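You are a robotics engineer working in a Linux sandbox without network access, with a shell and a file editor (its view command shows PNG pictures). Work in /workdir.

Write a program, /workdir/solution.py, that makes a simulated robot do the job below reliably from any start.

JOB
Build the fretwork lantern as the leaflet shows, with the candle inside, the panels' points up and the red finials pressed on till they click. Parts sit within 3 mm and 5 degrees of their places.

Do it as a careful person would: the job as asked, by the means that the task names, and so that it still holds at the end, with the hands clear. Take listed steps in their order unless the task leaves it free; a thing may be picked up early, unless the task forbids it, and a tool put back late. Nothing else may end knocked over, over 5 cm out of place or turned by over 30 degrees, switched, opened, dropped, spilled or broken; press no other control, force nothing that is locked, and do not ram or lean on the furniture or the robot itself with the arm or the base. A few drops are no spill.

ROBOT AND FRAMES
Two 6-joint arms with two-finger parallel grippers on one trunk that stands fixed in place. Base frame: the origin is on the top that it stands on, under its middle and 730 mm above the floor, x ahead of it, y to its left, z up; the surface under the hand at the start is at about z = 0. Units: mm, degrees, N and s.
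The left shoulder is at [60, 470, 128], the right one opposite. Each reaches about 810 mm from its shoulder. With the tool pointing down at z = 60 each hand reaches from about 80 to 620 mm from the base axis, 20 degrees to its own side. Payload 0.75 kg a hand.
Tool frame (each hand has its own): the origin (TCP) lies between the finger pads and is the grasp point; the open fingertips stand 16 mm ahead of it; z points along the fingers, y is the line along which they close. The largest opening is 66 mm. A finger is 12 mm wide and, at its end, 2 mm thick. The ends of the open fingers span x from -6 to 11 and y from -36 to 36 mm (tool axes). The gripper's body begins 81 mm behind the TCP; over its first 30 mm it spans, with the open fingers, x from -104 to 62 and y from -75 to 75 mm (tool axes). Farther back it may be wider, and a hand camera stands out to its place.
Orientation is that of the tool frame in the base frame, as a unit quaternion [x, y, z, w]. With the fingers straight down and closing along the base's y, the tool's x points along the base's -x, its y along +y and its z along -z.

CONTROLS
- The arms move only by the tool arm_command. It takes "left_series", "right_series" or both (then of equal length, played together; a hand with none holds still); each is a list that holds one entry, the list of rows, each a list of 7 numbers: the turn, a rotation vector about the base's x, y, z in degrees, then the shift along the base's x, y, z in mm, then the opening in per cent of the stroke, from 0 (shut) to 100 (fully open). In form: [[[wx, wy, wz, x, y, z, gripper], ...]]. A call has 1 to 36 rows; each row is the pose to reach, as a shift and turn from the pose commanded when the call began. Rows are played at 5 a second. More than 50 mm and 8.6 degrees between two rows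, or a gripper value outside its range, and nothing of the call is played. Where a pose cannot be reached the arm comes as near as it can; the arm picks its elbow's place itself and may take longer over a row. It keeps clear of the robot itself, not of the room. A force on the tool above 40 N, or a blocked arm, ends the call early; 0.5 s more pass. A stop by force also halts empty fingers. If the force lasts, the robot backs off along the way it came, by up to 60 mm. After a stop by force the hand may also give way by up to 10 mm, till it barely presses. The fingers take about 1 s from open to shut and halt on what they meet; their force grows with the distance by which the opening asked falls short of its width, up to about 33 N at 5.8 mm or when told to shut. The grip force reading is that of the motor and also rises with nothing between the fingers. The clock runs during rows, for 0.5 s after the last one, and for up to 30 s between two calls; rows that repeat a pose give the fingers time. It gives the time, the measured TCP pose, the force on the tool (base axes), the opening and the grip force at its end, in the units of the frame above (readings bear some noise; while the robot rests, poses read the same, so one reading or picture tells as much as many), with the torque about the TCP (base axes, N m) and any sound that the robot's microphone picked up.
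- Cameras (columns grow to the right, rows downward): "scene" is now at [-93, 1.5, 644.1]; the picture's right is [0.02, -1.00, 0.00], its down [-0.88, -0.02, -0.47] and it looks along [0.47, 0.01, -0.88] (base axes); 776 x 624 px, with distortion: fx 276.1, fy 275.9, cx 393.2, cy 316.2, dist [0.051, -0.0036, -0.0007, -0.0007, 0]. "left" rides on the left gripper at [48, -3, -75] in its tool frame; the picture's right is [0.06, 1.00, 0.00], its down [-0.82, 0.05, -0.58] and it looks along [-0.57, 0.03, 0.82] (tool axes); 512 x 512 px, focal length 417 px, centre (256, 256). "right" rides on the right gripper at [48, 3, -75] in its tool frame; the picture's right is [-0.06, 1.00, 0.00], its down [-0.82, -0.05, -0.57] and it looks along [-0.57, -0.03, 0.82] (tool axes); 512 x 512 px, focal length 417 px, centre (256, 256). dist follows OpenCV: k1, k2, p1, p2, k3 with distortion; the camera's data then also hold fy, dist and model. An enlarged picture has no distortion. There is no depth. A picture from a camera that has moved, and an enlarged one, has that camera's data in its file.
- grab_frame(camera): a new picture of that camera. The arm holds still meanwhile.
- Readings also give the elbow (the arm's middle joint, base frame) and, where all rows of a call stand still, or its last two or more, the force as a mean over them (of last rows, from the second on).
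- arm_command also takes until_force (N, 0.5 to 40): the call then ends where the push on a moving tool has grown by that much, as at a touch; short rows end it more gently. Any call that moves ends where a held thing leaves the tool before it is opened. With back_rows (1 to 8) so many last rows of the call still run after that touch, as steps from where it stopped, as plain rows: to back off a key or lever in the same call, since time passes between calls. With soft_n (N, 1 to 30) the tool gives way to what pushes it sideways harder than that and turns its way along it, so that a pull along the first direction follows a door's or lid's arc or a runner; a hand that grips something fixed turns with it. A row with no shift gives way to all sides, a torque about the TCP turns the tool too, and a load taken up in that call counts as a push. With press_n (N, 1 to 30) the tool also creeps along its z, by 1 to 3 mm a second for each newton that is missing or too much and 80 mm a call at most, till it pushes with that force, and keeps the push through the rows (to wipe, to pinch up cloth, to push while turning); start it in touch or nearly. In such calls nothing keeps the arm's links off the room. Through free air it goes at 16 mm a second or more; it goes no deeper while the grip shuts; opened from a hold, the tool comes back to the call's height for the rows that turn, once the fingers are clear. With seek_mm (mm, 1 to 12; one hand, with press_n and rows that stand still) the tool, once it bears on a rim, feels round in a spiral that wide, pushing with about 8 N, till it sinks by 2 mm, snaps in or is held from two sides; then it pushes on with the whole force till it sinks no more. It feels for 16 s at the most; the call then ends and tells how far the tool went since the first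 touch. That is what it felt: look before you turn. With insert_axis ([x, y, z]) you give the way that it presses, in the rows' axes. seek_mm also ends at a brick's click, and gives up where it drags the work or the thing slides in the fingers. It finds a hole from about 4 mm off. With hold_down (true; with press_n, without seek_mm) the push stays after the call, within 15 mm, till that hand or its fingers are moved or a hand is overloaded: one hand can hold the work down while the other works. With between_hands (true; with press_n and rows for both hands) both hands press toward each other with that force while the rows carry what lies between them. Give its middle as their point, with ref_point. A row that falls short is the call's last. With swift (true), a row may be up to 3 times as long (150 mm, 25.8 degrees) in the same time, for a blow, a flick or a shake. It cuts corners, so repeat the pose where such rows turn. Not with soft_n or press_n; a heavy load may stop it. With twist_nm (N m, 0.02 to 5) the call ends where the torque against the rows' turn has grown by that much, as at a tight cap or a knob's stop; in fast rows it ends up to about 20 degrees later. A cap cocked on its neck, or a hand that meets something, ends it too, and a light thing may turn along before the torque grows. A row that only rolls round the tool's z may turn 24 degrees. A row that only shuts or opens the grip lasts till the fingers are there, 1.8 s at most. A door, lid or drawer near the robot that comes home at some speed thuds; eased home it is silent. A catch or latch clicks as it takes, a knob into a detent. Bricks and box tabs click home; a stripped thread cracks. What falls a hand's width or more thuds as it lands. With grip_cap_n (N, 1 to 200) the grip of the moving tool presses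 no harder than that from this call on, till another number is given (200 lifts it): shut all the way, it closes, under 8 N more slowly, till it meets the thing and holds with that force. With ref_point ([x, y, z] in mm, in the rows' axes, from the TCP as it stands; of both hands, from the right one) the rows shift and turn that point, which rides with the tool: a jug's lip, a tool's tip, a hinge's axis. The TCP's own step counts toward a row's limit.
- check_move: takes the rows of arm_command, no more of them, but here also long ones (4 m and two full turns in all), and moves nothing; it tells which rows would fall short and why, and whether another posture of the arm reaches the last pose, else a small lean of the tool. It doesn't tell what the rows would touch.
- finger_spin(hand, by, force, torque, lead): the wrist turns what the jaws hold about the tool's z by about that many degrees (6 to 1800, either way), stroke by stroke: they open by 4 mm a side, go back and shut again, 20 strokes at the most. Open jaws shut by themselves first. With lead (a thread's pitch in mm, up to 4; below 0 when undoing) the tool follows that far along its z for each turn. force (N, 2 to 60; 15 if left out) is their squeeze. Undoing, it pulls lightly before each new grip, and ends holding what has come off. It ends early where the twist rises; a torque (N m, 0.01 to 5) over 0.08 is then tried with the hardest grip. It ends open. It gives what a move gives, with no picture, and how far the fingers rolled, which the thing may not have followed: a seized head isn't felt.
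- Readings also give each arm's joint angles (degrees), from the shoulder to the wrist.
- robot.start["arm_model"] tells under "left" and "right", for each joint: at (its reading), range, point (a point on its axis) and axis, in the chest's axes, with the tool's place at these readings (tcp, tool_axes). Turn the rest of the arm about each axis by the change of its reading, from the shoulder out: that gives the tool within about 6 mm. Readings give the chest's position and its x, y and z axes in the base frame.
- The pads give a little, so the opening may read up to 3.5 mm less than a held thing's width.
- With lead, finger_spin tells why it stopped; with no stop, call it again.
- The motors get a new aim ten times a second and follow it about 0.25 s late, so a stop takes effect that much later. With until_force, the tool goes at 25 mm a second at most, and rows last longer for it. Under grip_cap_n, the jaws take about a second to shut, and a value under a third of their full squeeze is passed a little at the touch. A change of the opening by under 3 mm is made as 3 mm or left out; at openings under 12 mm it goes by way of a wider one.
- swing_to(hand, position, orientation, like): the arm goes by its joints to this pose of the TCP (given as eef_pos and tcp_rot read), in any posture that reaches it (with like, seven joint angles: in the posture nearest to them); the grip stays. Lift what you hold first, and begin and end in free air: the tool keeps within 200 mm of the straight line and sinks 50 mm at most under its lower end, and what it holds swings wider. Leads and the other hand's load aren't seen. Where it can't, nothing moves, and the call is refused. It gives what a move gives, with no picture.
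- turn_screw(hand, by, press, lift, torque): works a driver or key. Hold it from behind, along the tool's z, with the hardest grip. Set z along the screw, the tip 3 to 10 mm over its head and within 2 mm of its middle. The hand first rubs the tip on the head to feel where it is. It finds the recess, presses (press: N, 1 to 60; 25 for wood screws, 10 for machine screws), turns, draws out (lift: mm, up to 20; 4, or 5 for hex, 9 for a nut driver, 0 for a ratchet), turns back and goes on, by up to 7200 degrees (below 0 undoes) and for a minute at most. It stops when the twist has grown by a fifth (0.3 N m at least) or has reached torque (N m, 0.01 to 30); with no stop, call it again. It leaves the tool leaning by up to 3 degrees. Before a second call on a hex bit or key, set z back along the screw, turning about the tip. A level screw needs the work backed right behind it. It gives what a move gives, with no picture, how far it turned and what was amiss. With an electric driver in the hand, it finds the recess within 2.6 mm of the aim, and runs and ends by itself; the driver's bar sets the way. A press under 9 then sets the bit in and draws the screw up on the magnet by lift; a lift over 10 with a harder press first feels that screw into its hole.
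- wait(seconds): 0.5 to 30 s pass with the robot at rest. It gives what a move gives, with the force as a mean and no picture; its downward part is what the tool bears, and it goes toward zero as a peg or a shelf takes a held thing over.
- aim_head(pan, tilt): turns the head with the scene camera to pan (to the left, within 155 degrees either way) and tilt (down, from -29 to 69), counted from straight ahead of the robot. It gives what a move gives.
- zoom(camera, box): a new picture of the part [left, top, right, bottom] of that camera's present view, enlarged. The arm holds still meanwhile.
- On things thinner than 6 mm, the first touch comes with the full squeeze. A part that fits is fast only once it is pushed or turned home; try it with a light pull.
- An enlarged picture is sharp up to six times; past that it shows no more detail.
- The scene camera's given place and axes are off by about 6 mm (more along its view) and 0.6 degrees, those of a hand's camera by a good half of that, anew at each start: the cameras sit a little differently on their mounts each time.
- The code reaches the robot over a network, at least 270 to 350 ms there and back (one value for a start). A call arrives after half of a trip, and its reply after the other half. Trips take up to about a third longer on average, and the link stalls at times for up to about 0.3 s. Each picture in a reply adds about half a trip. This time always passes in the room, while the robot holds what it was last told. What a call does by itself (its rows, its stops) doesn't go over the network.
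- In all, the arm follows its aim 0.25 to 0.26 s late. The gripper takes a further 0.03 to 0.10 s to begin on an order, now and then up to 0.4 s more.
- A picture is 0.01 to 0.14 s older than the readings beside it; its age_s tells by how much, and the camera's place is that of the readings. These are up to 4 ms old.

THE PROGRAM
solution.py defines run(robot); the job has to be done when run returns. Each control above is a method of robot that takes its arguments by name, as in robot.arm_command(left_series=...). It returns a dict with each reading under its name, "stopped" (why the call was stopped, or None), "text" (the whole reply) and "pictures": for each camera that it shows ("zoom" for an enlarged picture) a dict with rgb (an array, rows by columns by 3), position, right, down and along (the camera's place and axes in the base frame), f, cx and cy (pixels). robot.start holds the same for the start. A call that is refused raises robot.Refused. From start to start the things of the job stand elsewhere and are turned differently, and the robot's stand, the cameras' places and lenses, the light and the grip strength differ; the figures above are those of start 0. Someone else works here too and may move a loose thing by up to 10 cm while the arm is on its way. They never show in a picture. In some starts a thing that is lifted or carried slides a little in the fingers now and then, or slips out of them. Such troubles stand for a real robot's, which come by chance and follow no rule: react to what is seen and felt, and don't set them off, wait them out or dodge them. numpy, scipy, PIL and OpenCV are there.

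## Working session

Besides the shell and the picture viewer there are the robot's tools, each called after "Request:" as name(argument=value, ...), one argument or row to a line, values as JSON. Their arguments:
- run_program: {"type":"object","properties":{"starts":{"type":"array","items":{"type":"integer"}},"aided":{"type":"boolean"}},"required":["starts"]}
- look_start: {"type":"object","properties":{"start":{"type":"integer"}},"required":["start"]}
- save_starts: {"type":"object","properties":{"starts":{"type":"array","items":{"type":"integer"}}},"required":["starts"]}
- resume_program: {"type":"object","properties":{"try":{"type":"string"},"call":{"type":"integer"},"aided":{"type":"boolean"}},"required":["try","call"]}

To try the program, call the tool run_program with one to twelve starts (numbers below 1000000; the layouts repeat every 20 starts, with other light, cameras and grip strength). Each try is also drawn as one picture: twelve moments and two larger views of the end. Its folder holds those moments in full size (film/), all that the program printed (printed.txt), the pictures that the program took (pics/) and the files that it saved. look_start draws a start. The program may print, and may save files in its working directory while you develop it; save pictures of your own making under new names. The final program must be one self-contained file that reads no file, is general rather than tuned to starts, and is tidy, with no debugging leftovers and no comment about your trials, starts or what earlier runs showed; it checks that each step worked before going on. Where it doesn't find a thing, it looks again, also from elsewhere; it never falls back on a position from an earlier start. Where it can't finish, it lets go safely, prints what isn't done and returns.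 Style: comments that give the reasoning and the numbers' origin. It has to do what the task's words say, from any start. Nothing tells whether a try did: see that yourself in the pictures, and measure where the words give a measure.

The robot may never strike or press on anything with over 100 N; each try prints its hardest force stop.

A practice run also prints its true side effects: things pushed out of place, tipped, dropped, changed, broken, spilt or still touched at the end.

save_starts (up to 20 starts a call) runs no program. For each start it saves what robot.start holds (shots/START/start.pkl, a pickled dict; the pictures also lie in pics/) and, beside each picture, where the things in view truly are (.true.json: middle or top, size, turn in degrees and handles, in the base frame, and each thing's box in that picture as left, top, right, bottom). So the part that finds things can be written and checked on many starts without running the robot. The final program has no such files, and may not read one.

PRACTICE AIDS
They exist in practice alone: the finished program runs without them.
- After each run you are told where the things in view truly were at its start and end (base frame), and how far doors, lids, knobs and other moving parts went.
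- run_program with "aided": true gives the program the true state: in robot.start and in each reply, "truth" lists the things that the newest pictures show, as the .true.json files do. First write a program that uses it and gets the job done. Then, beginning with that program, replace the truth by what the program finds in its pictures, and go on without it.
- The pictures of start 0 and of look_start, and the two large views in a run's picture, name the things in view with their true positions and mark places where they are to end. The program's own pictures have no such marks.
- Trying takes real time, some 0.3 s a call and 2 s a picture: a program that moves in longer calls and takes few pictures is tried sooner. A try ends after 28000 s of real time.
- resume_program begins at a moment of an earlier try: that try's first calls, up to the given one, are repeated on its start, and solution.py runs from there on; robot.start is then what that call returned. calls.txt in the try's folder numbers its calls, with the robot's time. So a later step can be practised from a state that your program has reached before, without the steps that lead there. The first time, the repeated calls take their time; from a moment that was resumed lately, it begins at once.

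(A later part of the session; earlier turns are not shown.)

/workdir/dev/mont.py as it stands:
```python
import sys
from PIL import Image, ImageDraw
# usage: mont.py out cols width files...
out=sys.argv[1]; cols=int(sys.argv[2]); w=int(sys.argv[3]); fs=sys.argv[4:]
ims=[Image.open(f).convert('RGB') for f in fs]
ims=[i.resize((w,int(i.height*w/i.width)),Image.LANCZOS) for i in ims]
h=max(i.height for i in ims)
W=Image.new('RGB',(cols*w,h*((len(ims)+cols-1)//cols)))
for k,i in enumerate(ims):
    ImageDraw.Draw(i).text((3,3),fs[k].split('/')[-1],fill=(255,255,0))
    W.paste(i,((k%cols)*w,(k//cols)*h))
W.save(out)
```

```bash
cd /workdir && cat runs/022_start0/log.txt | cut -c1-200
```

```text
12 11 17
47 134 [-0.5   0.27 -0.55  0.43  1.66 -0.28  3.12  0.21 -2.26 -0.03 -0.17 -0.   -1.01  2.22 -0.05] [-1.27 -0.23  0.3   5.21 -1.11 -0.61  2.25 -0.26 -0.66  0.36  0.51 -0.   -0.46 -2.84 -0.18]
47 134 left 0.019386534656283406 [3.5, 43.7, 34.0, 0.0, 180.0, 0.0]
61 163 [256.0, 61.2, 0.1, -0.1, -0.0, -60.5]
74 198 [256.2, 61.3, -0.0, -0.0, 0.0, -60.5]
74 198 checkpoint foot
74 198 cup plan right 3.2 lean 10 [433.1, -286.5, 0.0, -0.1, 0.2, 0.0] [256.2, 61.3, 17.2, 0.0, 0.0, 104.5]
82 218 hold [-0.2  -0.42  0.1   0.04  0.09 -0.08] 44.8
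87 232 cup try 0 miss [-0.42 -0.42 -4.63] turn [-0.06 -0.05  0.06] F [-0.1, -0.2, -1.0]
89 235 cup push 3.0 [-0.4  -0.4  -0.41  0.07 -0.07 -0.04] F [-0.4, 0.4, 2.6]
92 239 cup left at True [ 0.14 -0.48 -0.65 -0.1   0.23 -0.04]
92 239 checkpoint cup0
92 239 candle plan right 1.4 lean 10 [160.8, -101.0, 0.0, -0.2, -0.1, 0.0] [256.4, 61.3, 19.2, 0.1, 0.0, 104.6]
100 255 hold [-0.5  -0.27 -0.72 -0.31  0.16 -0.18] 35.7
105 266 candle try 0 miss [-0.43 -1.91 -5.  ] turn [-0.43 -0.27  0.12] F [-1.6, -3.7, -1.5]
107 269 candle push 3.0 [ 0.11 -0.27  1.04  0.03 -0.41 -0.04] F [-0.9, -2.8, 3.9]
109 272 candle push 7.0 [ 0.47  0.85  1.02  0.62 -0.43 -0.19] F [-0.1, -1.2, 7.7]
111 275 candle push 12.0 [ 0.85  1.85  0.91  0.75 -0.61 -0.33] F [-1.0, -2.7, 11.5]
114 280 candle left at True [-1.23  1.44  0.89 -0.22  0.09 -0.33]
114 280 checkpoint candle0
114 280 post plan left 0.0 lean 0 [173.9, 232.8, 20.0, 0.1, -0.2, -90.4] [319.1, 44.0, 21.8, 0.0, 0.1, -60.4]
122 303 hold [ 0.63 -1.32  0.8   0.5   0.1   0.2 ] 19.0
127 316 post try 0 miss [ 2.15 -3.7   0.06] turn [ 0.17 -0.03  0.15] F [-0.3, -1.3, 6.6]
131 323 post try 1 miss [ 0.23  0.82 -0.73] turn [-0.19 -0.3   0.02] F [-1.0, 0.9, -0.6]
135 331 post try 2 miss [ 0.07  0.57 -5.89] turn [ 0.13 -0.01 -0.1 ] F [0.2, -0.3, -2.1]
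137 334 post push 3.0 [ 0.36 -0.57  0.04  0.46  0.23 -0.1 ] F [0.6, -0.6, 3.9]
140 339 post left at True [0.25 0.28 0.32 0.13 0.03 0.17]
140 339 checkpoint post0
140 339 post plan left 0.0 lean 0 [173.4, 341.2, 20.0, -0.5, 0.0, 0.1] [273.9, 123.0, 22.0, 0.0, 0.1, 29.4]
149 358 hold [ 2.16 -2.54  3.81  1.33  0.92  0.18] 19.4
154 371 post try 0 miss [ 1.82 -2.68 -0.08] turn [ 0.22 -0.2   0.01] F [0.8, -0.7, 5.0]
158 379 post try 1 miss [ 0.77 -0.38 -0.62] turn [0.5  0.09 0.  ] F [-0.4, -1.1, 3.2]
162 387 post try 2 miss [-0.1   0.23 -4.87] turn [ 0.08 -0.04 -0.51] F [-0.2, -0.3, -0.6]
164 390 post push 3.0 [-0.12 -0.13  0.02  0.35  0.19  0.34] F [-0.5, 0.1, 1.0]
167 395 post left at True [ 0.19 -0.08  0.25  0.09 -0.05  0.27]
167 395 checkpoint post1
167 395 post plan left 0.2 lean 0 [173.9, 287.2, 20.0, -0.3, 0.2, 90.7] [193.4, 78.8, 22.2, 0.1, 0.0, 119.7]
176 414 hold [-0.39 -1.2   0.01  0.37 -0.07  0.12] 19.0
181 426 post try 0 miss [ 1.32 -1.95 -0.26] turn [-0.   -0.04  0.22] F [-0.2, 0.9, 2.1]
185 434 post try 1 miss [-0.16  0.15 -4.86] turn [-0.   -0.09  0.52] F [0.2, 0.2, -0.4]
187 437 post push 3.0 [ 0.28 -0.07 -0.22  0.19  0.12 -0.04] F [0.7, -0.6, 4.8]
190 442 post left at True [ 0.13  0.09 -0.41  0.1   0.09 -0.01]
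190 442 checkpoint post2
190 442 post plan left 0.2 lean 0 [173.5, 177.8, 20.0, -0.3, -0.0, 0.0] [238.9, -0.4, 22.1, -0.1, 0.1, -150.7]
199 461 hold [-0.52 -0.68 -0.53  0.05  0.05 -0.09] 19.0
205 477 post try 0 miss [-0.23 -0.13 -2.99] turn [-0.11 -0.21 -0.4 ] F [0.8, -1.3, 0.5]
207 480 post push 3.0 [-0.11  0.06 -0.08  0.17 -0.05 -0.07] F [0.7, -0.8, 5.4]
210 485 post left at True [-0.05  0.13  0.44  0.08 -0.1  -0.16]
210 485 checkpoint post3
210 485 panel plan left 0.2 lean 10 [306.5, 326.8, 4.0, -2.2, -0.6, -0.4] [296.4, 84.7, 22.1, -0.0, 0.1, -60.7]
218 506 hold [ 1.78 -0.68 -0.13  0.02  0.75 -0.25] 2.7
223 518 panel try 0 miss [ 0.71  0.94 -3.15] turn [ 0.29 -0.02 -0.18] F [1.3, -0.5, -0.4]
226 528 panel push 3.0 [ 0.32 -0.05  0.46  0.02 -0.08 -0.07] F [1.5, -2.5, 4.3]
229 533 panel left at True [ 0.28  0.29  0.54  0.02  0.14 -0.07]
229 533 checkpoint panel0
229 533 panel plan left 0.3 lean 10 [303.4, 273.8, 4.0, 1.9, 0.2, -0.0] [234.0, 102.3, 22.2, -0.1, 0.1, -150.8]
238 554 hold [-0.68 -0.51  2.57 -0.06  1.33 -0.28] 2.7
244 570 panel try 0 miss [ 3.11 -4.24 -0.61] turn [-0.4  -0.63 -0.09] F [-0.1, -0.5, 5.5]
248 578 panel try 1 miss [ 1.18 -1.63  0.15] turn [-0.78 -0.68 -0.12] F [0.1, 2.0, 2.0]
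252 585 panel try 2 miss [ 0.44 -0.76 -0.85] turn [-0.65 -0.6   0.  ] F [0.3, -0.9, 0.2]
256 593 panel try 3 miss [-1.6   1.98 -4.97] turn [-0.1  -0.23  0.34] F [-1.0, 0.5, -0.6]
259 603 panel push 3.0 [ 1.15 -0.73  0.18  0.68  0.23 -0.11] F [-1.6, 1.5, 4.7]
262 608 panel left at True [ 0.35  0.92 -0.03 -0.16  0.23 -0.23]
262 608 checkpoint panel1
262 608 panel plan left 0.4 lean 10 [299.8, 221.5, 4.0, 1.4, 1.1, 0.3] [216.6, 40.0, 22.2, 0.0, 0.1, -60.7]
271 630 hold [ 0.22 -0.53  0.6  -0.01 -0.22 -0.4 ] 2.7
276 642 panel try 0 miss [ 0.21  1.12 -4.43] turn [ 0.36  0.12 -0.11] F [0.8, -0.3, -0.9]
279 652 panel push 3.0 [-1.26  0.25  1.51 -0.09  0.08 -0.43] F [-0.2, 1.2, 1.3]
281 655 panel push 7.0 [ 0.27 -0.33  1.37 -0.5  -0.29 -0.37] F [-1.0, 1.4, 1.4]
283 658 panel push 12.0 [-0.61 -1.02  0.72 -0.98 -0.26 -0.17] F [-0.7, 2.6, 11.5]
286 663 panel left at True [ 0.38 -0.71  0.73 -0.21 -1.21 -0.04]
286 663 checkpoint panel2
286 663 panel plan left 2.1 lean 20 [305.5, 174.0, 4.0, 2.1, -0.1, -0.1] [279.2, 21.1, 22.2, 0.1, 0.1, 29.6]
294 681 hold [ 0.09 -0.43  0.9  -0.04  0.26 -0.32] 2.7
299 694 panel try 0 miss [-1.29  2.39  0.47] turn [-0.26  0.08 -0.09] F [-1.6, 2.1, -1.7]
303 703 panel try 1 miss [ 1.05 -1.84  1.67] turn [-0.94  0.27 -0.34] F [-0.3, 2.3, 3.0]
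307 710 panel try 2 miss [ 0.04 -0.76  2.29] turn [-0.7  -0.29  0.1 ] F [-0.2, 1.1, 2.6]
311 719 panel try 3 miss [-0.35  0.1   1.55] turn [-0.97  0.42 -0.35] F [-1.6, 3.1, 1.0]
315 726 panel try 4 miss [-0.24 -2.16  2.22] turn [-0.86 -0.12 -0.35] F [-0.4, 0.5, 4.4]
319 734 panel try 5 miss [-0.9  -0.98  1.68] turn [-0.87 -0.26 -0.05] F [0.4, 0.3, 2.9]
323 742 panel try 6 miss [-0.77  0.36  1.52] turn [-0.62 -0.1  -0.35] F [0.4, 0.5, 3.9]
327 750 panel try 7 miss [0.96 0.45 1.37] turn [-0.81 -0.18 -0.01] F [-0.1, 0.4, 3.2]
331 757 panel try 8 miss [0.46 1.02 1.51] turn [-0.72  0.09 -0.27] F [-0.5, 0.9, 1.1]
335 765 panel try 9 miss [0.57 0.17 1.44] turn [-0.58 -0.27 -0.13] F [-0.9, 2.2, 2.8]
339 773 panel try 10 miss [ 0.19 -1.51  1.53] turn [-0.8  -0.3  -0.08] F [1.9, -1.6, 4.7]
343 780 panel try 11 miss [-0.23  1.01  0.95] turn [-0.58 -0.15 -0.1 ] F [-0.6, 1.3, 1.2]
```

```bash
cd /workdir && python3 dev/mont.py /tmp/m.png 2 768 runs/022_start0/fit/0{296,311}.jpg; grep -E '^(296|299|311|315) ' runs/022_start0/fits.txt
```

```text
296 panel 0.97 95 moved [ 0.06  0.1  -0.42 -0.08  0.14  0.01] sd [0.84 0.48 0.51 0.31 0.55 0.07]
296 foot 0.92 31 moved [ 0.07  0.01  0.   -0.    0.   -0.08] sd [0.27 0.31 0.15 0.05 0.05 0.38]
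296 post 0.90 70 moved [-0.   -0.04 -0.    0.94 -1.24  0.11] sd [0.29 0.29 0.2  0.18 0.17 0.54]
296 post 0.00 0 moved [0. 0. 0. 0. 0. 0.] sd [0.4 0.4 0.2 0.6 0.6 1. ]
299 panel 0.97 94 moved [-0.01 -0.03 -0.14 -0.07  0.07  0.06] sd [0.84 0.48 0.49 0.3  0.53 0.07]
299 foot 0.88 23 moved [ 1.23  0.3  -0.   -0.    0.   -0.62] sd [0.3  0.41 0.15 0.05 0.05 0.47]
311 panel 0.97 75 moved [ 0.31 -0.01 -0.11 -0.27  0.38 -0.03] sd [0.84 0.48 0.52 0.3  0.54 0.08]
311 foot 0.89 33 moved [ 0.2  -0.26  0.    0.    0.    0.02] sd [0.27 0.3  0.15 0.05 0.05 0.39]
315 panel 0.96 73 moved [ 0.18  0.04  0.13 -0.01 -0.   -0.02] sd [0.85 0.48 0.53 0.31 0.55 0.08]
315 foot 0.91 33 moved [-0.11 -0.01 -0.    0.   -0.    0.05] sd [0.27 0.32 0.15 0.05 0.05 0.39]
```

View /tmp/m.png

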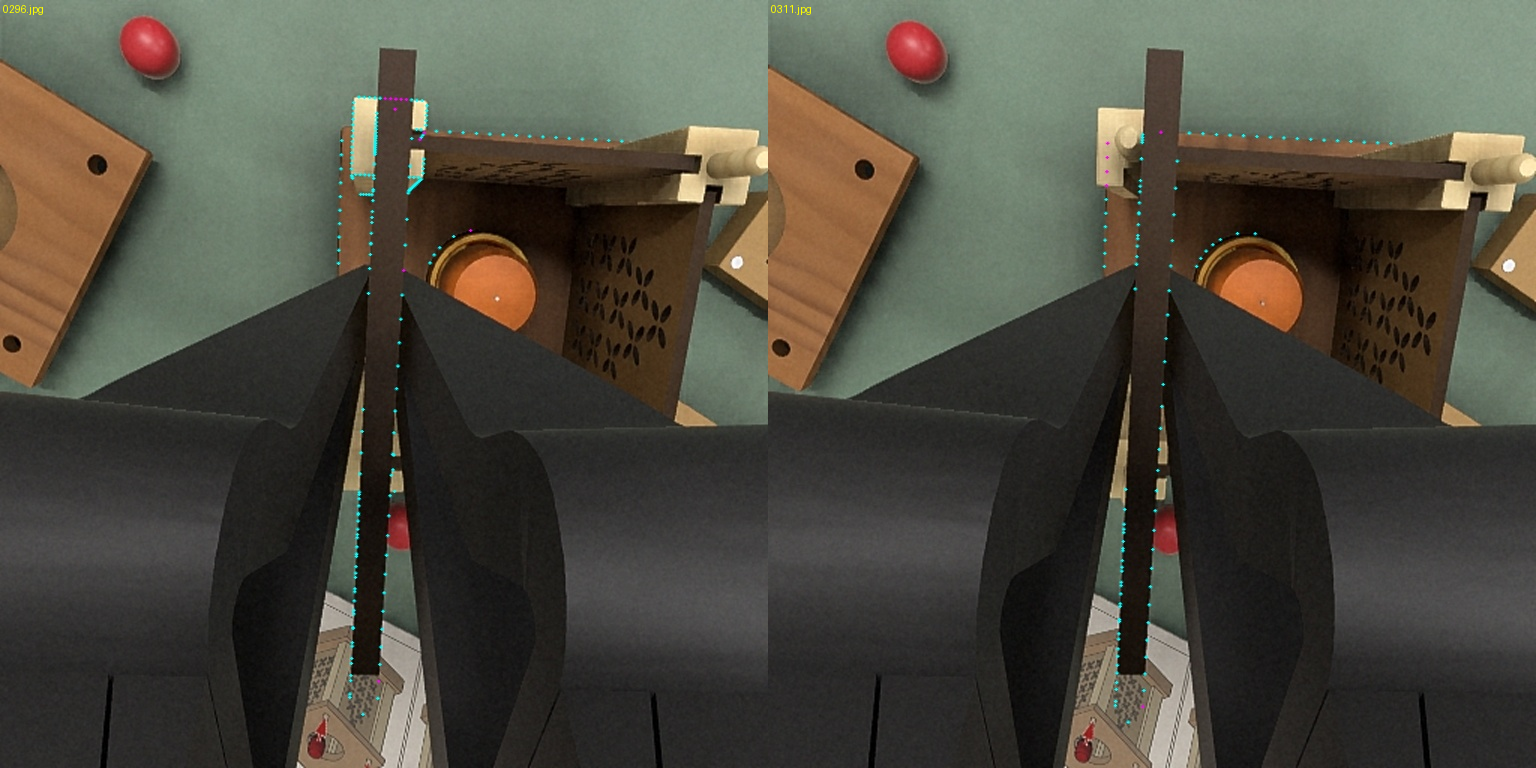

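```bash
cd /workdir && ls && wc -l src/*.py dev/*.py && cat src/a_geom.py src/b_shape.py
```

```text
dev
pics
runs
shots
solution.py
src
start0
  102 src/a_geom.py
  148 src/b_shape.py
  163 src/c_parts.py
  171 src/d_fit.py
  231 src/e_arm.py
   98 src/f_calib.py
  135 src/g_survey.py
  181 src/h_plan.py
  169 src/i_cell.py
   86 src/j_job.py
    8 dev/build.py
   57 dev/common.py
   29 dev/kin.py
   79 dev/lib0.py
   76 dev/load.py
   12 dev/mont.py
   11 dev/plot.py
   11 dev/t_det.py
   23 dev/t_fine.py
   24 dev/t_foot.py
   19 dev/t_measure.py
   23 dev/t_plan.py
   36 dev/t_post.py
   13 dev/t_tiles.py
 1905 total
import itertools
import re

import cv2
import numpy as np
from scipy.sparse.csgraph import dijkstra
from scipy.spatial import ConvexHull
from scipy.spatial.transform import Rotation

# ----------------------------------------------------------------------------
# Geometry. Poses are 4x4 matrices; lengths are mm and angles degrees.
# ----------------------------------------------------------------------------
UP = np.array([0.0, 0.0, 1.0])


def rot_x(a):
    c, s = np.cos(np.radians(a)), np.sin(np.radians(a))
    return np.array([[1.0, 0, 0], [0, c, -s], [0, s, c]])


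def rot_y(a):
    c, s = np.cos(np.radians(a)), np.sin(np.radians(a))
    return np.array([[c, 0, s], [0, 1.0, 0], [-s, 0, c]])


def rot_z(a):
    c, s = np.cos(np.radians(a)), np.sin(np.radians(a))
    return np.array([[c, -s, 0], [s, c, 0], [0, 0, 1.0]])


def from_rotvec(v):
    return cv2.Rodrigues(np.radians(np.asarray(v, float)))[0]


def to_rotvec(R):
    return Rotation.from_matrix(R).as_rotvec(degrees=True)


def frame(p=(0, 0, 0), R=None):
    T = np.eye(4)
    T[:3, 3] = p
    if R is not None:
        T[:3, :3] = R
    return T


def inv(T):
    return frame(-T[:3, :3].T @ T[:3, 3], T[:3, :3].T)


def apply(T, points):
    return np.asarray(points, float) @ T[:3, :3].T + T[:3, 3]


def shifted(T, d):
    return frame(T[:3, 3] + d, T[:3, :3])


def nudged(T, d):
    """T shifted by d[:3] and turned about its own origin by the rotation vector d[3:]."""
    return frame(T[:3, 3] + d[:3], from_rotvec(d[3:]) @ T[:3, :3])


def difference(A, B):
    """The d for which nudged(B, d) is A."""
    return np.r_[A[:3, 3] - B[:3, 3], to_rotvec(A[:3, :3] @ B[:3, :3].T)]


def norm(v):
    return float(np.linalg.norm(v))


def lengths(v):
    return np.linalg.norm(v, axis=-1)


def unit(v):
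    return np.asarray(v, float) / np.maximum(np.linalg.norm(v, axis=-1, keepdims=True), 1e-9)


def wrap(a, period=360.0):
    return (a + period / 2) % period - period / 2


def yaw_of(T):
    return float(np.degrees(np.arctan2(T[1, 0] - T[0, 1], T[0, 0] + T[1, 1])))


def tilt_of(T):
    return float(np.degrees(np.arccos(np.clip(T[2, 2], -1, 1))))


def upright(T):
    """T with its tilt taken out."""
    return frame(T[:3, 3], rot_z(yaw_of(T)))


def pointing(yaw, lean=0.0, roll=0.0):
    """Tool axes with the fingers down and the hand's camera looking towards the bearing yaw;
    with lean the fingers point ahead along that bearing."""
    return rot_z(yaw) @ rot_y(-lean) @ rot_x(roll) @ np.diag([-1.0, 1.0, -1.0])


# ----------------------------------------------------------------------------
# Shapes: the edges that a camera can see of a part, and the solids that hide things.
# ----------------------------------------------------------------------------
class Solid:
    """A convex body, given by its corners."""

    def __init__(self, corners):
        self.corners = np.asarray(corners, float)
        hull = ConvexHull(self.corners)
        self.planes = hull.equations[np.unique(hull.equations.round(4), axis=0, return_index=True)[1]]
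        self.triangles = self.corners[hull.simplices]

    def surface(self, step):
        """Points all over the body's faces, about step apart, and its corners."""
        points = []
        for a, b, c in self.triangles:
            n = int(np.ceil(1.5 * lengths([a - b, b - c, c - a]).max() / step))
            points += [a + (i * (b - a) + j * (c - a)) / n for i in range(n + 1) for j in range(n + 1 - i)]
        points = np.array(points)
        return np.vstack([self.corners, points[np.unique(np.round(points / step), axis=0, return_index=True)[1]]])

    def hides(self, eye, points, margin):
        """Which points lie behind the body, grown by margin, as seen from eye."""
        start = self.planes[:, :3] @ eye + self.planes[:, 3] - margin
        slope = (points - eye) @ self.planes[:, :3].T
        slope[np.abs(slope) < 1e-9] = 1e-9
        t = -start / slope
        enter = np.where(slope < 0, t, 0).max(axis=1)
        leave = np.where(slope > 0, t, 1).min(axis=1)
        return (enter < leave) & (enter < 1)

    def distance(self, points):
        """A lower bound on each point's distance from the body; below zero inside."""
        return (points @ self.planes[:, :3].T + self.planes[:, 3]).max(axis=1)


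def box(x, y, z):
    return Solid(list(itertools.product(x, y, z)))


def ring(radius, z, centre=(0, 0), n=12):
    a = np.arange(n) * 2 * np.pi / n
    return np.c_[centre[0] + radius * np.cos(a), centre[1] + radius * np.sin(a), np.full(n, float(z))]


class Shape:
    """Points along a part's edges, each with the edge's direction and its kind.

    An edge has the material on its left, seen from outside the part. Kind RIM says that the
    other side is a hole, which is the darker side; kind EDGE says nothing about the sides.
    """
    EDGE, RIM = 0, 1

    def __init__(self):
        self.samples = np.zeros((0, 9))     # point, direction, kind, weight, tag
        self.turned = []                    # round bodies, whose edges depend on the point of view
        self.solids = []                    # (solid, pose)

    def _add(self, points, directions, kind, weight, tag):
        extra = np.tile([kind, weight, tag], (len(points), 1))
        self.samples = np.vstack([self.samples, np.c_[points, directions, extra]])

    def line(self, a, b, step=3.0, kind=EDGE, weight=1.0, tag=0):
        a, b = np.array(a, float), np.array(b, float)
        n = max(1, round(norm(b - a) / step))
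        t = (np.arange(n)[:, None] + 1.0) / (n + 1.0)
        self._add(a + t * (b - a), np.tile(unit(b - a), (n, 1)), kind, weight, tag)

    def outline(self, corners, z, **how):
        for a, b in zip(corners, corners[1:] + corners[:1]):
            self.line((*a, z), (*b, z), **how)

    def circle(self, radius, z, centre=(0, 0), step=3.0, kind=EDGE, weight=1.0, tag=0):
        points = ring(radius, z, centre, max(8, round(2 * np.pi * radius / step)))
        along = unit(np.cross(UP, points - (*centre, z)))
        self._add(points, -along if kind == self.RIM else along, kind, weight, tag)

    def lathe(self, profile, creases=(), step=2.0):
        """A convex body of revolution about z through the (radius, z) pairs of profile, from the bottom up.
        It shows its outline, and an edge all round at the pairs whose numbers are in creases."""
        self.turned.append((np.array(profile, float), creases, step, np.eye(4)))
        self.add_solid(Solid(np.vstack([ring(r, z, n=16) for r, z in profile])))

    def add_solid(self, solid):
        self.solids.append((solid, np.eye(4)))

    def joined(self, other, T):
        """This shape together with another one at the pose T in it."""
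        both = Shape()
        moved = other.samples.copy()
        moved[:, :3] = apply(T, moved[:, :3])
        moved[:, 3:6] = moved[:, 3:6] @ T[:3, :3].T
        both.samples = np.vstack([self.samples, moved])
        both.turned = self.turned + [(*rest, T @ P) for *rest, P in other.turned]
        both.solids = self.solids + [(s, T @ P) for s, P in other.solids]
        return both

    def placed(self, T):
        return [(s, T @ P) for s, P in self.solids]

    def seen_from(self, eye):
        """The samples, with the outlines that the round surfaces show from eye (in the part's frame)."""
        rows = [self.samples]
        for profile, creases, step, P in self.turned:
            points, directions = outline_of(profile, creases, step, apply(inv(P), eye))
            rest = np.tile([self.EDGE, 1.0, 0], (len(points), 1))
            rows.append(np.c_[apply(P, points), directions @ P[:3, :3].T, rest])
        return np.vstack(rows)


def outline_of(profile, creases, step, eye):
    """Points and directions along the edges that a body of revolution shows from eye."""
    normals = np.vstack([[0, -1], unit(np.diff(profile, axis=0))[:, ::-1] * (1, -1), [0, 1]])
    bearing, far = np.arctan2(eye[1], eye[0]), max(np.hypot(eye[0], eye[1]), 1e-6)
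    points, directions = [], []
    for k, (r, z) in enumerate(profile):
        # A circle of the profile is an outline where one face beside it turns to the eye and the other away.
        circle = ring(r, z, n=max(8, round(2 * np.pi * r / step)))
        out = unit(circle * (1, 1, 0))
        below, above = (n_r * (out @ eye - r) + n_z * (eye[2] - z) > 0 for n_r, n_z in normals[k:k + 2])
        shown = (below | above) if k in creases else (below != above)
        points.append(circle[shown])
        directions.append(np.cross(UP, out[shown]))
        # So are the two lines of the cone above it where its normal is square to the line of sight.
        n_r, n_z = normals[k + 1]
        c = (n_r * r + n_z * (z - eye[2])) / (n_r * far) if abs(n_r) > 1e-6 else 2.0
        if abs(c) < 0.98:
            n = max(1, round(norm(profile[k + 1] - profile[k]) / step))
            t = (np.arange(n)[:, None] + 0.5) / n
            for a in (bearing - np.arccos(c), bearing + np.arccos(c)):
                low, high = (np.array([p * np.cos(a), p * np.sin(a), h]) for p, h in profile[k:k + 2])
                points.append(low + t * (high - low))
                directions.append(np.tile(unit(high - low), (n, 1)))
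    return np.vstack(points), np.vstack(directions)


def hidden(eye, points, solids, margin):
    out = np.zeros(len(points), bool)
    for solid, T in solids:
        back = inv(T)
        out |= solid.hides(apply(back, eye), apply(back, points), margin)
    return out


def square(half, centre=(0, 0)):
    return [(centre[0] + half * i, centre[1] + half * j) for i, j in ((1, 1), (-1, 1), (-1, -1), (1, -1))]
```

```bash
cd /workdir && cat src/c_parts.py src/d_fit.py
```

```text
# ----------------------------------------------------------------------------
# The kit's parts, measured in close-up pictures. Each part's origin is the middle of the
# face that it stands on; a post's is the middle of its shoulder, above the tenon.
# ----------------------------------------------------------------------------
PITCH = 46.0            # from the lantern's axis to a post's, along each side
FOOT_TOP = 22.0
RECESS_RADIUS, RECESS_DEPTH = 23.45, 4.8
TENON, POST_BODY, PIN = 16.0, 105.0, 21.0
PANEL_HALF, PANEL_HEIGHT = 40.5, 104.0
ROOF_THICK, ROOF_HOLE = 10.0, 26.4
CORNERS = square(PITCH)


def make_foot():
    s = Shape()
    s.outline(square(63.55), FOOT_TOP - 0.45, step=6, weight=0.5, tag=1)
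    s.outline(square(63.7), 0.45, step=8, weight=0.3, tag=2)
    for corner in CORNERS:
        s.outline(square(6.05, corner)[::-1], FOOT_TOP, step=2, kind=Shape.RIM, tag=3)
    s.circle(RECESS_RADIUS, FOOT_TOP, step=4, weight=0.7, tag=4)
    s.add_solid(box((-63.5, 63.5), (-63.5, 63.5), (0.5, FOOT_TOP - 0.5)))
    return s


def make_post():
    """The grooves, 5 mm wide and deep, are in the faces towards -x and -y."""
    s = Shape()
    h, w, floor = 9.88, 2.5, -5.0       # the rounded corners show 0.1 mm inside the 20 mm square
    section = [(h, h), (-h, h), (-h, w), (floor, w), (floor, -w), (-h, -w), (-h, -h),
               (-w, -h), (-w, floor), (w, floor), (w, -h), (h, -h)]
    for z, tag in ((0.2, 1), (POST_BODY - 0.2, 2)):
        s.outline(section, z, step=1.5, tag=tag)
    for x, y in section:
        if max(abs(x), abs(y)) == h:
            s.line((x, y, 0), (x, y, POST_BODY), step=5, tag=3 if abs(x) == abs(y) else 4)
    s.outline(square(6), -TENON, step=2, tag=5)
    for x, y in square(6):
        s.line((x, y, -TENON), (x, y, 0), tag=6)
    s.lathe([(3.5, POST_BODY - 1), (3.5, POST_BODY + PIN - 2), (2.0, POST_BODY + PIN)], creases=[2], step=1.5)
    for x, y in (((floor, h), (floor, h)), ((-h, h), (w, h)), ((w, h), (-h, h)), ((-h, -w), (-h, -w))):
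        s.add_solid(box(x, y, (0.2, POST_BODY - 0.2)))
    s.add_solid(box((-6, 6), (-6, 6), (-TENON, 0.2)))
    return s


def make_panel():
    s = Shape()
    rim = [(PANEL_HALF * i, 2 * j) for i, j in square(1)]
    for z, tag in ((0, 1), (PANEL_HEIGHT, 2)):
        s.outline(rim, z, step=3, tag=tag)
    for x, y in rim:
        s.line((x, y, 0), (x, y, PANEL_HEIGHT), step=4, tag=3)
    s.add_solid(box((-PANEL_HALF, PANEL_HALF), (-2, 2), (0, PANEL_HEIGHT)))
    return s


def make_roof():
    s = Shape()
    s.outline(square(61.65), ROOF_THICK - 0.45, step=6, weight=0.5, tag=1)
    s.outline(square(61.65), 0.45, step=8, weight=0.3, tag=2)
    for corner in CORNERS:
        s.circle(4.05, ROOF_THICK, corner, step=1.5, kind=Shape.RIM, tag=3)
    s.circle(ROOF_HOLE, ROOF_THICK, step=4, tag=4)
    s.add_solid(box((-61.6, 61.6), (-61.6, 61.6), (0.5, ROOF_THICK - 0.5)))
    return s


def make_cup():
    s = Shape()
    s.lathe([(22.0, 0), (22.85, 1), (22.85, 14)], creases=[2])
    s.circle(20.8, 14, step=2)
    return s


def make_candle():
    s = Shape()
    s.lathe([(17.4, 0), (18.85, 2), (18.85, 34.2), (16.5, 38)], creases=[3])
    return s


def make_finial():
    s = Shape()
    s.lathe([(8.85, 0), (11, 5.1), (11, 16), (9.4, 20.6), (5.5, 24)], step=1.0)
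    return s


def make_cowl():
    s = Shape()
    s.lathe([(24.7, 0), (25.8, 2), (25.8, 7)], step=3)
    s.lathe([(30.95, 7), (30.95, 9), (24.3, 15.7), (16.9, 19.3), (7.5, 22)], creases=[1], step=3)
    s.lathe([(7.5, 20), (7.5, 36), (4, 39)], creases=[1, 2], step=1.5)
    return s


class Rest:
    """A way for a part to stand or lie: its pose, the yaws worth trying, how far off that may be,
    and the piece of rack round it, if any."""

    def __init__(self, R, z, yaws, tilt=1.0, rack=None):
        self.pose, self.yaws, self.rack = frame([0, 0, z], R), list(yaws), rack
        turn = 0.5 * (self.yaws[1] - self.yaws[0]) if len(self.yaws) > 1 else 0.1
        self.sigma = [4.0, 4.0, 2.0 + tilt / 2, tilt, tilt, turn]


class Kind:
    """What is known of one sort of part.

    tone is its colour against the table's: the logarithms of red to green, of blue to green, and of red.
    core are points spread through its body. turns are the turns about its axis that leave it the same.
    holds are the ways to take it: the bearing of the hand's camera, and the point that the fingertips reach.
    It is width wide between the fingers, and sinks by entry from the first touch to one of its seats,
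    which are poses in the foot's frame.
    """

    def __init__(self, name, count, shape, tone, core, rests, turns, holds, width, entry, seats):
        self.name, self.count, self.shape, self.tone, self.core = name, count, shape, np.float32(tone), np.array(core)
        self.rests, self.turns, self.holds, self.width, self.entry = rests, list(turns), holds, width, entry
        self.seats = seats
        self.round = len(self.turns) > 4
        self.cloud = np.vstack([solid.surface(7.0) for solid, _ in shape.solids])


FLAT, ON_SIDE, UPSIDE_DOWN = np.eye(3), rot_y(90), rot_y(180)
QUARTERS, ALL_ROUND = range(0, 360, 90), range(0, 360, 15)
EAVES = FOOT_TOP + POST_BODY


def four(*place):
    return [frame(R=rot_z(a)) @ frame(place) for a in QUARTERS]


PLATE = np.vstack([ring(34, 0, n=8), [(*c, 0) for c in square(55) + [(56, 0), (0, 56), (-56, 0), (0, -56)]]])

FOOT = Kind("foot", 1, make_foot(), (0.46, -0.28, 0.3), PLATE + 20 * UP,
            [Rest(FLAT, 0, range(0, 90, 10))], QUARTERS,
            [(b, (0, (64 + RECESS_RADIUS) / 2, FOOT_TOP - 4.0)) for b in (0, 180)], 64 - RECESS_RADIUS, 0.0, [])
CUP = Kind("cup", 1, make_cup(), (0.42, -0.76, 0.1), np.vstack([ring(17, 7, n=8), ring(7, 4, n=4)]),
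           [Rest(FLAT, 0, [0])], ALL_ROUND, [(0, (0, 0, 6.0))], 46.0, RECESS_DEPTH,
           [frame([0, 0, FOOT_TOP - RECESS_DEPTH])])
CANDLE = Kind("candle", 1, make_candle(), (0.58, -0.6, 0.6), np.vstack([ring(13, z, n=6) for z in (6, 32)]),
              [Rest(FLAT, 0, [0]), Rest(ON_SIDE, 19, range(0, 360, 30))], ALL_ROUND, [(0, (0, 0, 17.0))], 38.0, 12.0,
              [frame([0, 0, FOOT_TOP - RECESS_DEPTH + 2])])
POST = Kind("post", 4, make_post(), (0.23, -0.17, 0.38),
            [(x, y, z) for z in (5, 35, 70, 100) for x, y in square(6.5)] + [(0, 0, 115)],
            [Rest(FLAT, 20, range(0, 360, 30), rack=box((-27, 27), (-27, 27), (-20, -0.5)))]
            + [Rest(ON_SIDE @ rot_z(a), 10, range(0, 360, 15)) for a in QUARTERS],
            [0], [(b, (0, 0, 76.0)) for b in QUARTERS], 20.0, TENON, four(PITCH, PITCH, FOOT_TOP))
PANEL = Kind("panel", 4, make_panel(), (0.4, -0.29, -0.4),
             [(x, 0, z) for x in (-35, 0, 35) for z in (25, 50, 75, 99)],
             [Rest(FLAT, 4, range(0, 180, 12), tilt=2.0, rack=box((-51, 51), (-28, 28), (-4, 16))),
              Rest(rot_x(90), 2, range(0, 360, 12))],
             (0, 180), [(0, (-15, 0, z)) for z in (72.0, 60.0)], 4.0, POST_BODY, four(0, PITCH, FOOT_TOP))
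ROOF = Kind("roof", 1, make_roof(), (0.46, -0.28, 0.3), PLATE + 8 * UP,
            [Rest(FLAT, 10, range(0, 90, 10), tilt=4.0)], QUARTERS,
            [(b, (0, (62 + ROOF_HOLE) / 2, 1.0)) for b in (0, 180)], 62 - ROOF_HOLE, PIN, [frame([0, 0, EAVES])])
FINIAL = Kind("finial", 4, make_finial(), (1.2, 0.17, 0.35), np.vstack([ring(6, z, n=4) for z in (6, 17)]),
              [Rest(FLAT, 0, [0]), Rest(ON_SIDE, 11, range(0, 360, 30))], ALL_ROUND, [(0, (0, 0, 5.0))], 22.0,
              PIN - ROOF_THICK, four(PITCH, PITCH, EAVES + ROOF_THICK))
COWL = Kind("cowl", 1, make_cowl(), (0.35, -0.62, 0.1), np.vstack([ring(24, 10, n=8), ring(13, 17, n=4), [(0, 0, 30)]]),
            [Rest(FLAT, 0, [0])], ALL_ROUND, [(0, (0, 0, 24.0))], 15.0, 7.0, [frame([0, 0, EAVES + ROOF_THICK - 7])])
KIT = (FOOT, CUP, CANDLE, POST, PANEL, ROOF, FINIAL, COWL)      # in the leaflet's order

# ----------------------------------------------------------------------------
# Pictures, and fitting a shape's edges to them.
# ----------------------------------------------------------------------------
class View:
    """A picture without distortion, and the pose of its camera (x right, y down, z along)."""

    def __init__(self, picture):
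        self.rgb = picture["rgb"]
        self.smooth = cv2.GaussianBlur(self.rgb.astype(np.float32), (0, 0), 0.7)
        axes = np.c_[picture["right"], picture["down"], picture["along"]]
        self.pose = frame(picture["position"], Rotation.from_matrix(axes).as_matrix())
        self.f = picture["f"]
        # The given centre counts from the picture's corner, array indices from the first pixel's middle.
        self.centre = np.array([picture["cx"], picture["cy"]]) - 0.5
        self.size = np.array(self.rgb.shape[1::-1])
        self.screens = []       # solids in front of everything: the hand's own fingers

    @property
    def eye(self):
        return self.pose[:3, 3]

    def project(self, points):
        c = apply(inv(self.pose), points)
        return self.centre + self.f * c[..., :2] / np.maximum(c[..., 2:], 1e-3)

    def ray(self, pixel):
        xy = (np.asarray(pixel, float) - self.centre) / self.f
        return np.concatenate([xy, np.ones_like(xy[..., :1])], axis=-1) @ self.pose[:3, :3].T

    def on_level(self, pixel, z):
        d = self.ray(pixel)
        return self.eye + d * (z - self.eye[2]) / np.minimum(d[..., 2:], -1e-3)

    def shows(self, points, border=3):
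        uv = self.project(points)
        return ((uv > border) & (uv < self.size - 1 - border)).all(axis=-1)

    def colours(self, uv):
        uv = np.asarray(uv, np.float32)
        grid = uv.reshape(uv.shape[0], -1, 2)
        out = cv2.remap(self.smooth, grid[..., 0], grid[..., 1], cv2.INTER_LINEAR, borderMode=cv2.BORDER_REPLICATE)
        return out.reshape(*uv.shape[:-1], 3)


def warmth(rgb):
    """Every part of the kit is redder than it is blue; the table, the leaflet and the robot are not."""
    return (rgb[..., 0] - rgb[..., 2]) / (rgb[..., 0] + rgb[..., 2] + 12.0)


class Matches:
    """For each visible edge sample of a shape: the likeliest picture edges along its normal."""
    PEAKS = 4

    def __init__(self, view, shape, T, others, spread):
        rows = shape.seen_from(apply(inv(T), view.eye))
        points = apply(T, rows[:, :3])
        along = view.project(points + 0.01 * rows[:, 3:6] @ T[:3, :3].T) - view.project(points)
        depth = (points - view.eye) @ view.pose[:3, 2]
        keep = view.shows(points) & (depth > 10)
        keep &= np.linalg.norm(along, axis=1) * depth / (0.01 * view.f) > 0.08     # not seen end-on
        keep[keep] = ~(hidden(view.eye, points[keep], shape.placed(T), -0.12)
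                       | hidden(view.eye, points[keep], others, 0.4)
                       | hidden(view.eye, points[keep], view.screens, 0.0))
        self.rows, self.points, depth = rows[keep], points[keep], depth[keep]
        self.count = len(self.rows)
        if not self.count:
            return
        along = unit(along[keep])
        self.normal = np.c_[-along[:, 1], along[:, 0]]      # to the edge's right, away from the material
        self.uv = view.project(self.points)
        self.scale = view.f / depth                         # pixels per mm
        slant = ((self.uv - view.centre) / view.f * self.normal).sum(axis=1)
        pull = np.c_[self.normal, -slant] @ view.pose[:3, :3].T * self.scale[:, None]
        self.jacobian = np.c_[pull, np.radians(np.cross(self.points - T[:3, 3], pull))]
        self.doubt = np.sqrt(((self.jacobian @ spread) ** 2).sum(axis=1))
        self._find_peaks(view, along, int(np.clip(2.5 * np.percentile(self.doubt, 90) + 4, 5, 90)))

    def _find_peaks(self, view, along, reach):
        steps = np.arange(-reach - 2, reach + 3, dtype=float)
        line = self.uv[:, None] + steps[None, :, None] * self.normal[:, None]
        profile = sum(view.colours(line + k * along[:, None]) for k in (-1.5, 0, 1.5)) / 3
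        change = (profile[:, 2:] - profile[:, :-2]) / 2
        steep = np.linalg.norm(change, axis=2)
        before, here, after = steep[:, :-2], steep[:, 1:-1], steep[:, 2:]
        inner, outer = profile[:, :-4], profile[:, 4:]
        # Contrast is taken relative to the brightness; 4 % a pixel is about what wood grain gives.
        contrast = here / (np.linalg.norm(profile[:, 2:-2], axis=2) + 40)
        strength = contrast ** 2 / (contrast ** 2 + 0.035 ** 2)
        strength *= (here > before) & (here >= after)
        strength *= np.maximum(warmth(inner), warmth(outer)) > 0.07
        strength *= (self.rows[:, 6, None] != Shape.RIM) | (outer.sum(axis=2) < inner.sum(axis=2))
        inside = ((line[:, 2:-2] > 1) & (line[:, 2:-2] < view.size - 2)).all(axis=2)
        strength *= inside
        offset = steps[2:-2] + 0.5 * (before - after) / np.minimum(before - 2 * here + after, -1e-6) * (strength > 0)
        near = np.exp(-0.5 * (offset / (2 * self.doubt[:, None] + 3)) ** 2)
        best = np.argsort(-strength * near, axis=1)[:, :self.PEAKS]
        self.offset = np.take_along_axis(offset, best, axis=1)
        self.strength = np.take_along_axis(strength, best, axis=1)


class Fit:
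    """A fitted pose, its covariance, and the share of the visible edges that were found in the picture."""

    def __init__(self, pose, covariance, support, count):
        self.pose, self.covariance, self.support, self.count = pose, covariance, support, count

    @property
    def sigma(self):
        return np.sqrt(np.diag(self.covariance))

    @property
    def merit(self):
        """For choosing among fits: edges found count for it, and edges missed count double against it."""
        return self.count * (3 * self.support - 2)


def fit_pose(views, shape, guess, sigma, others=(), tries=1500):
    """The pose near guess at which the shape's edges lie on the pictures' edges.

    sigma says how far off the guess may be: six standard deviations (shift, turn) or a covariance.
    Many poses drawn from that spread are scored first, since a part's edges run close beside
    one another and a plain descent would settle on the wrong one.
    """
    prior = np.diag(np.square(sigma, dtype=float)) if np.ndim(sigma) == 1 else np.array(sigma)
    stiffness, root = np.linalg.inv(prior), np.linalg.cholesky(prior)
    rng = np.random.default_rng(0)
    T, result = guess, Fit(guess, prior, 0.0, 0)
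    for share, draws in ((1.0, tries), (0.35, tries // 3), (0.08, 0), (0.02, 0)):
        found = [m for m in (Matches(v, shape, T, others, share * root) for v in views) if m.count]
        if sum(m.count for m in found) < 6:
            return Fit(guess, prior, 0.0, 0)
        J, offset, strength, doubt, scale, rows = (
            np.concatenate([getattr(m, k) for m in found])
            for k in ("jacobian", "offset", "strength", "doubt", "scale", "rows"))
        weight = rows[:, 7]
        sharp = np.hypot(0.55, 0.1 * scale)         # pixels: blur, and 0.1 mm for the model
        moved = difference(T, guess)

        def agreement(d, width):
            miss = offset - (d @ J.T)[..., None]
            return strength * np.exp(-0.5 * (miss / width[:, None]) ** 2)

        def score(d, width):
            far = np.einsum("...i,ij,...j", d + moved, stiffness, d + moved)
            return agreement(d, width).max(axis=-1) @ weight - 0.004 * weight.sum() * far

        def descend(d, widths):
            for width in widths:
                agree = agreement(d, width)
                total = agree.sum(axis=1)
                target = (agree * offset).sum(axis=1) / (total + 1e-9)
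                # Neighbouring samples share their errors, so about three count as one.
                w = weight * total / (total + 0.3) / width ** 2 / 3
                H = J.T @ (J * w[:, None]) + stiffness
                d = np.linalg.solve(H, J.T @ (w * target) - stiffness @ moved)
            return d, H

        starts = np.zeros((1, 6))
        if draws:
            drawn = (rng.standard_normal((draws, 6)) @ (share * root).T).astype(np.float32)
            marks = np.concatenate([score(part, np.hypot(sharp, 0.25 * doubt))
                                    for part in np.array_split(drawn, 1 + draws // 200)])
            starts = np.vstack([starts, drawn[np.argsort(-marks)[:10]]])
        widths = [np.hypot(sharp, k * doubt) for k in (0.25, 0.25, 0.15, 0.1, 0.05, 0, 0, 0)]
        d, H = max((descend(d, widths) for d in starts), key=lambda r: score(r[0], sharp))
        T = nudged(T, d)
        hits = (np.abs(offset - (J @ d)[:, None]) < 2 * sharp[:, None]) & (strength > 0.25)
        result = Fit(T, np.linalg.inv(H), float(hits.any(axis=1) @ weight / weight.sum()), len(weight))
    return result
```

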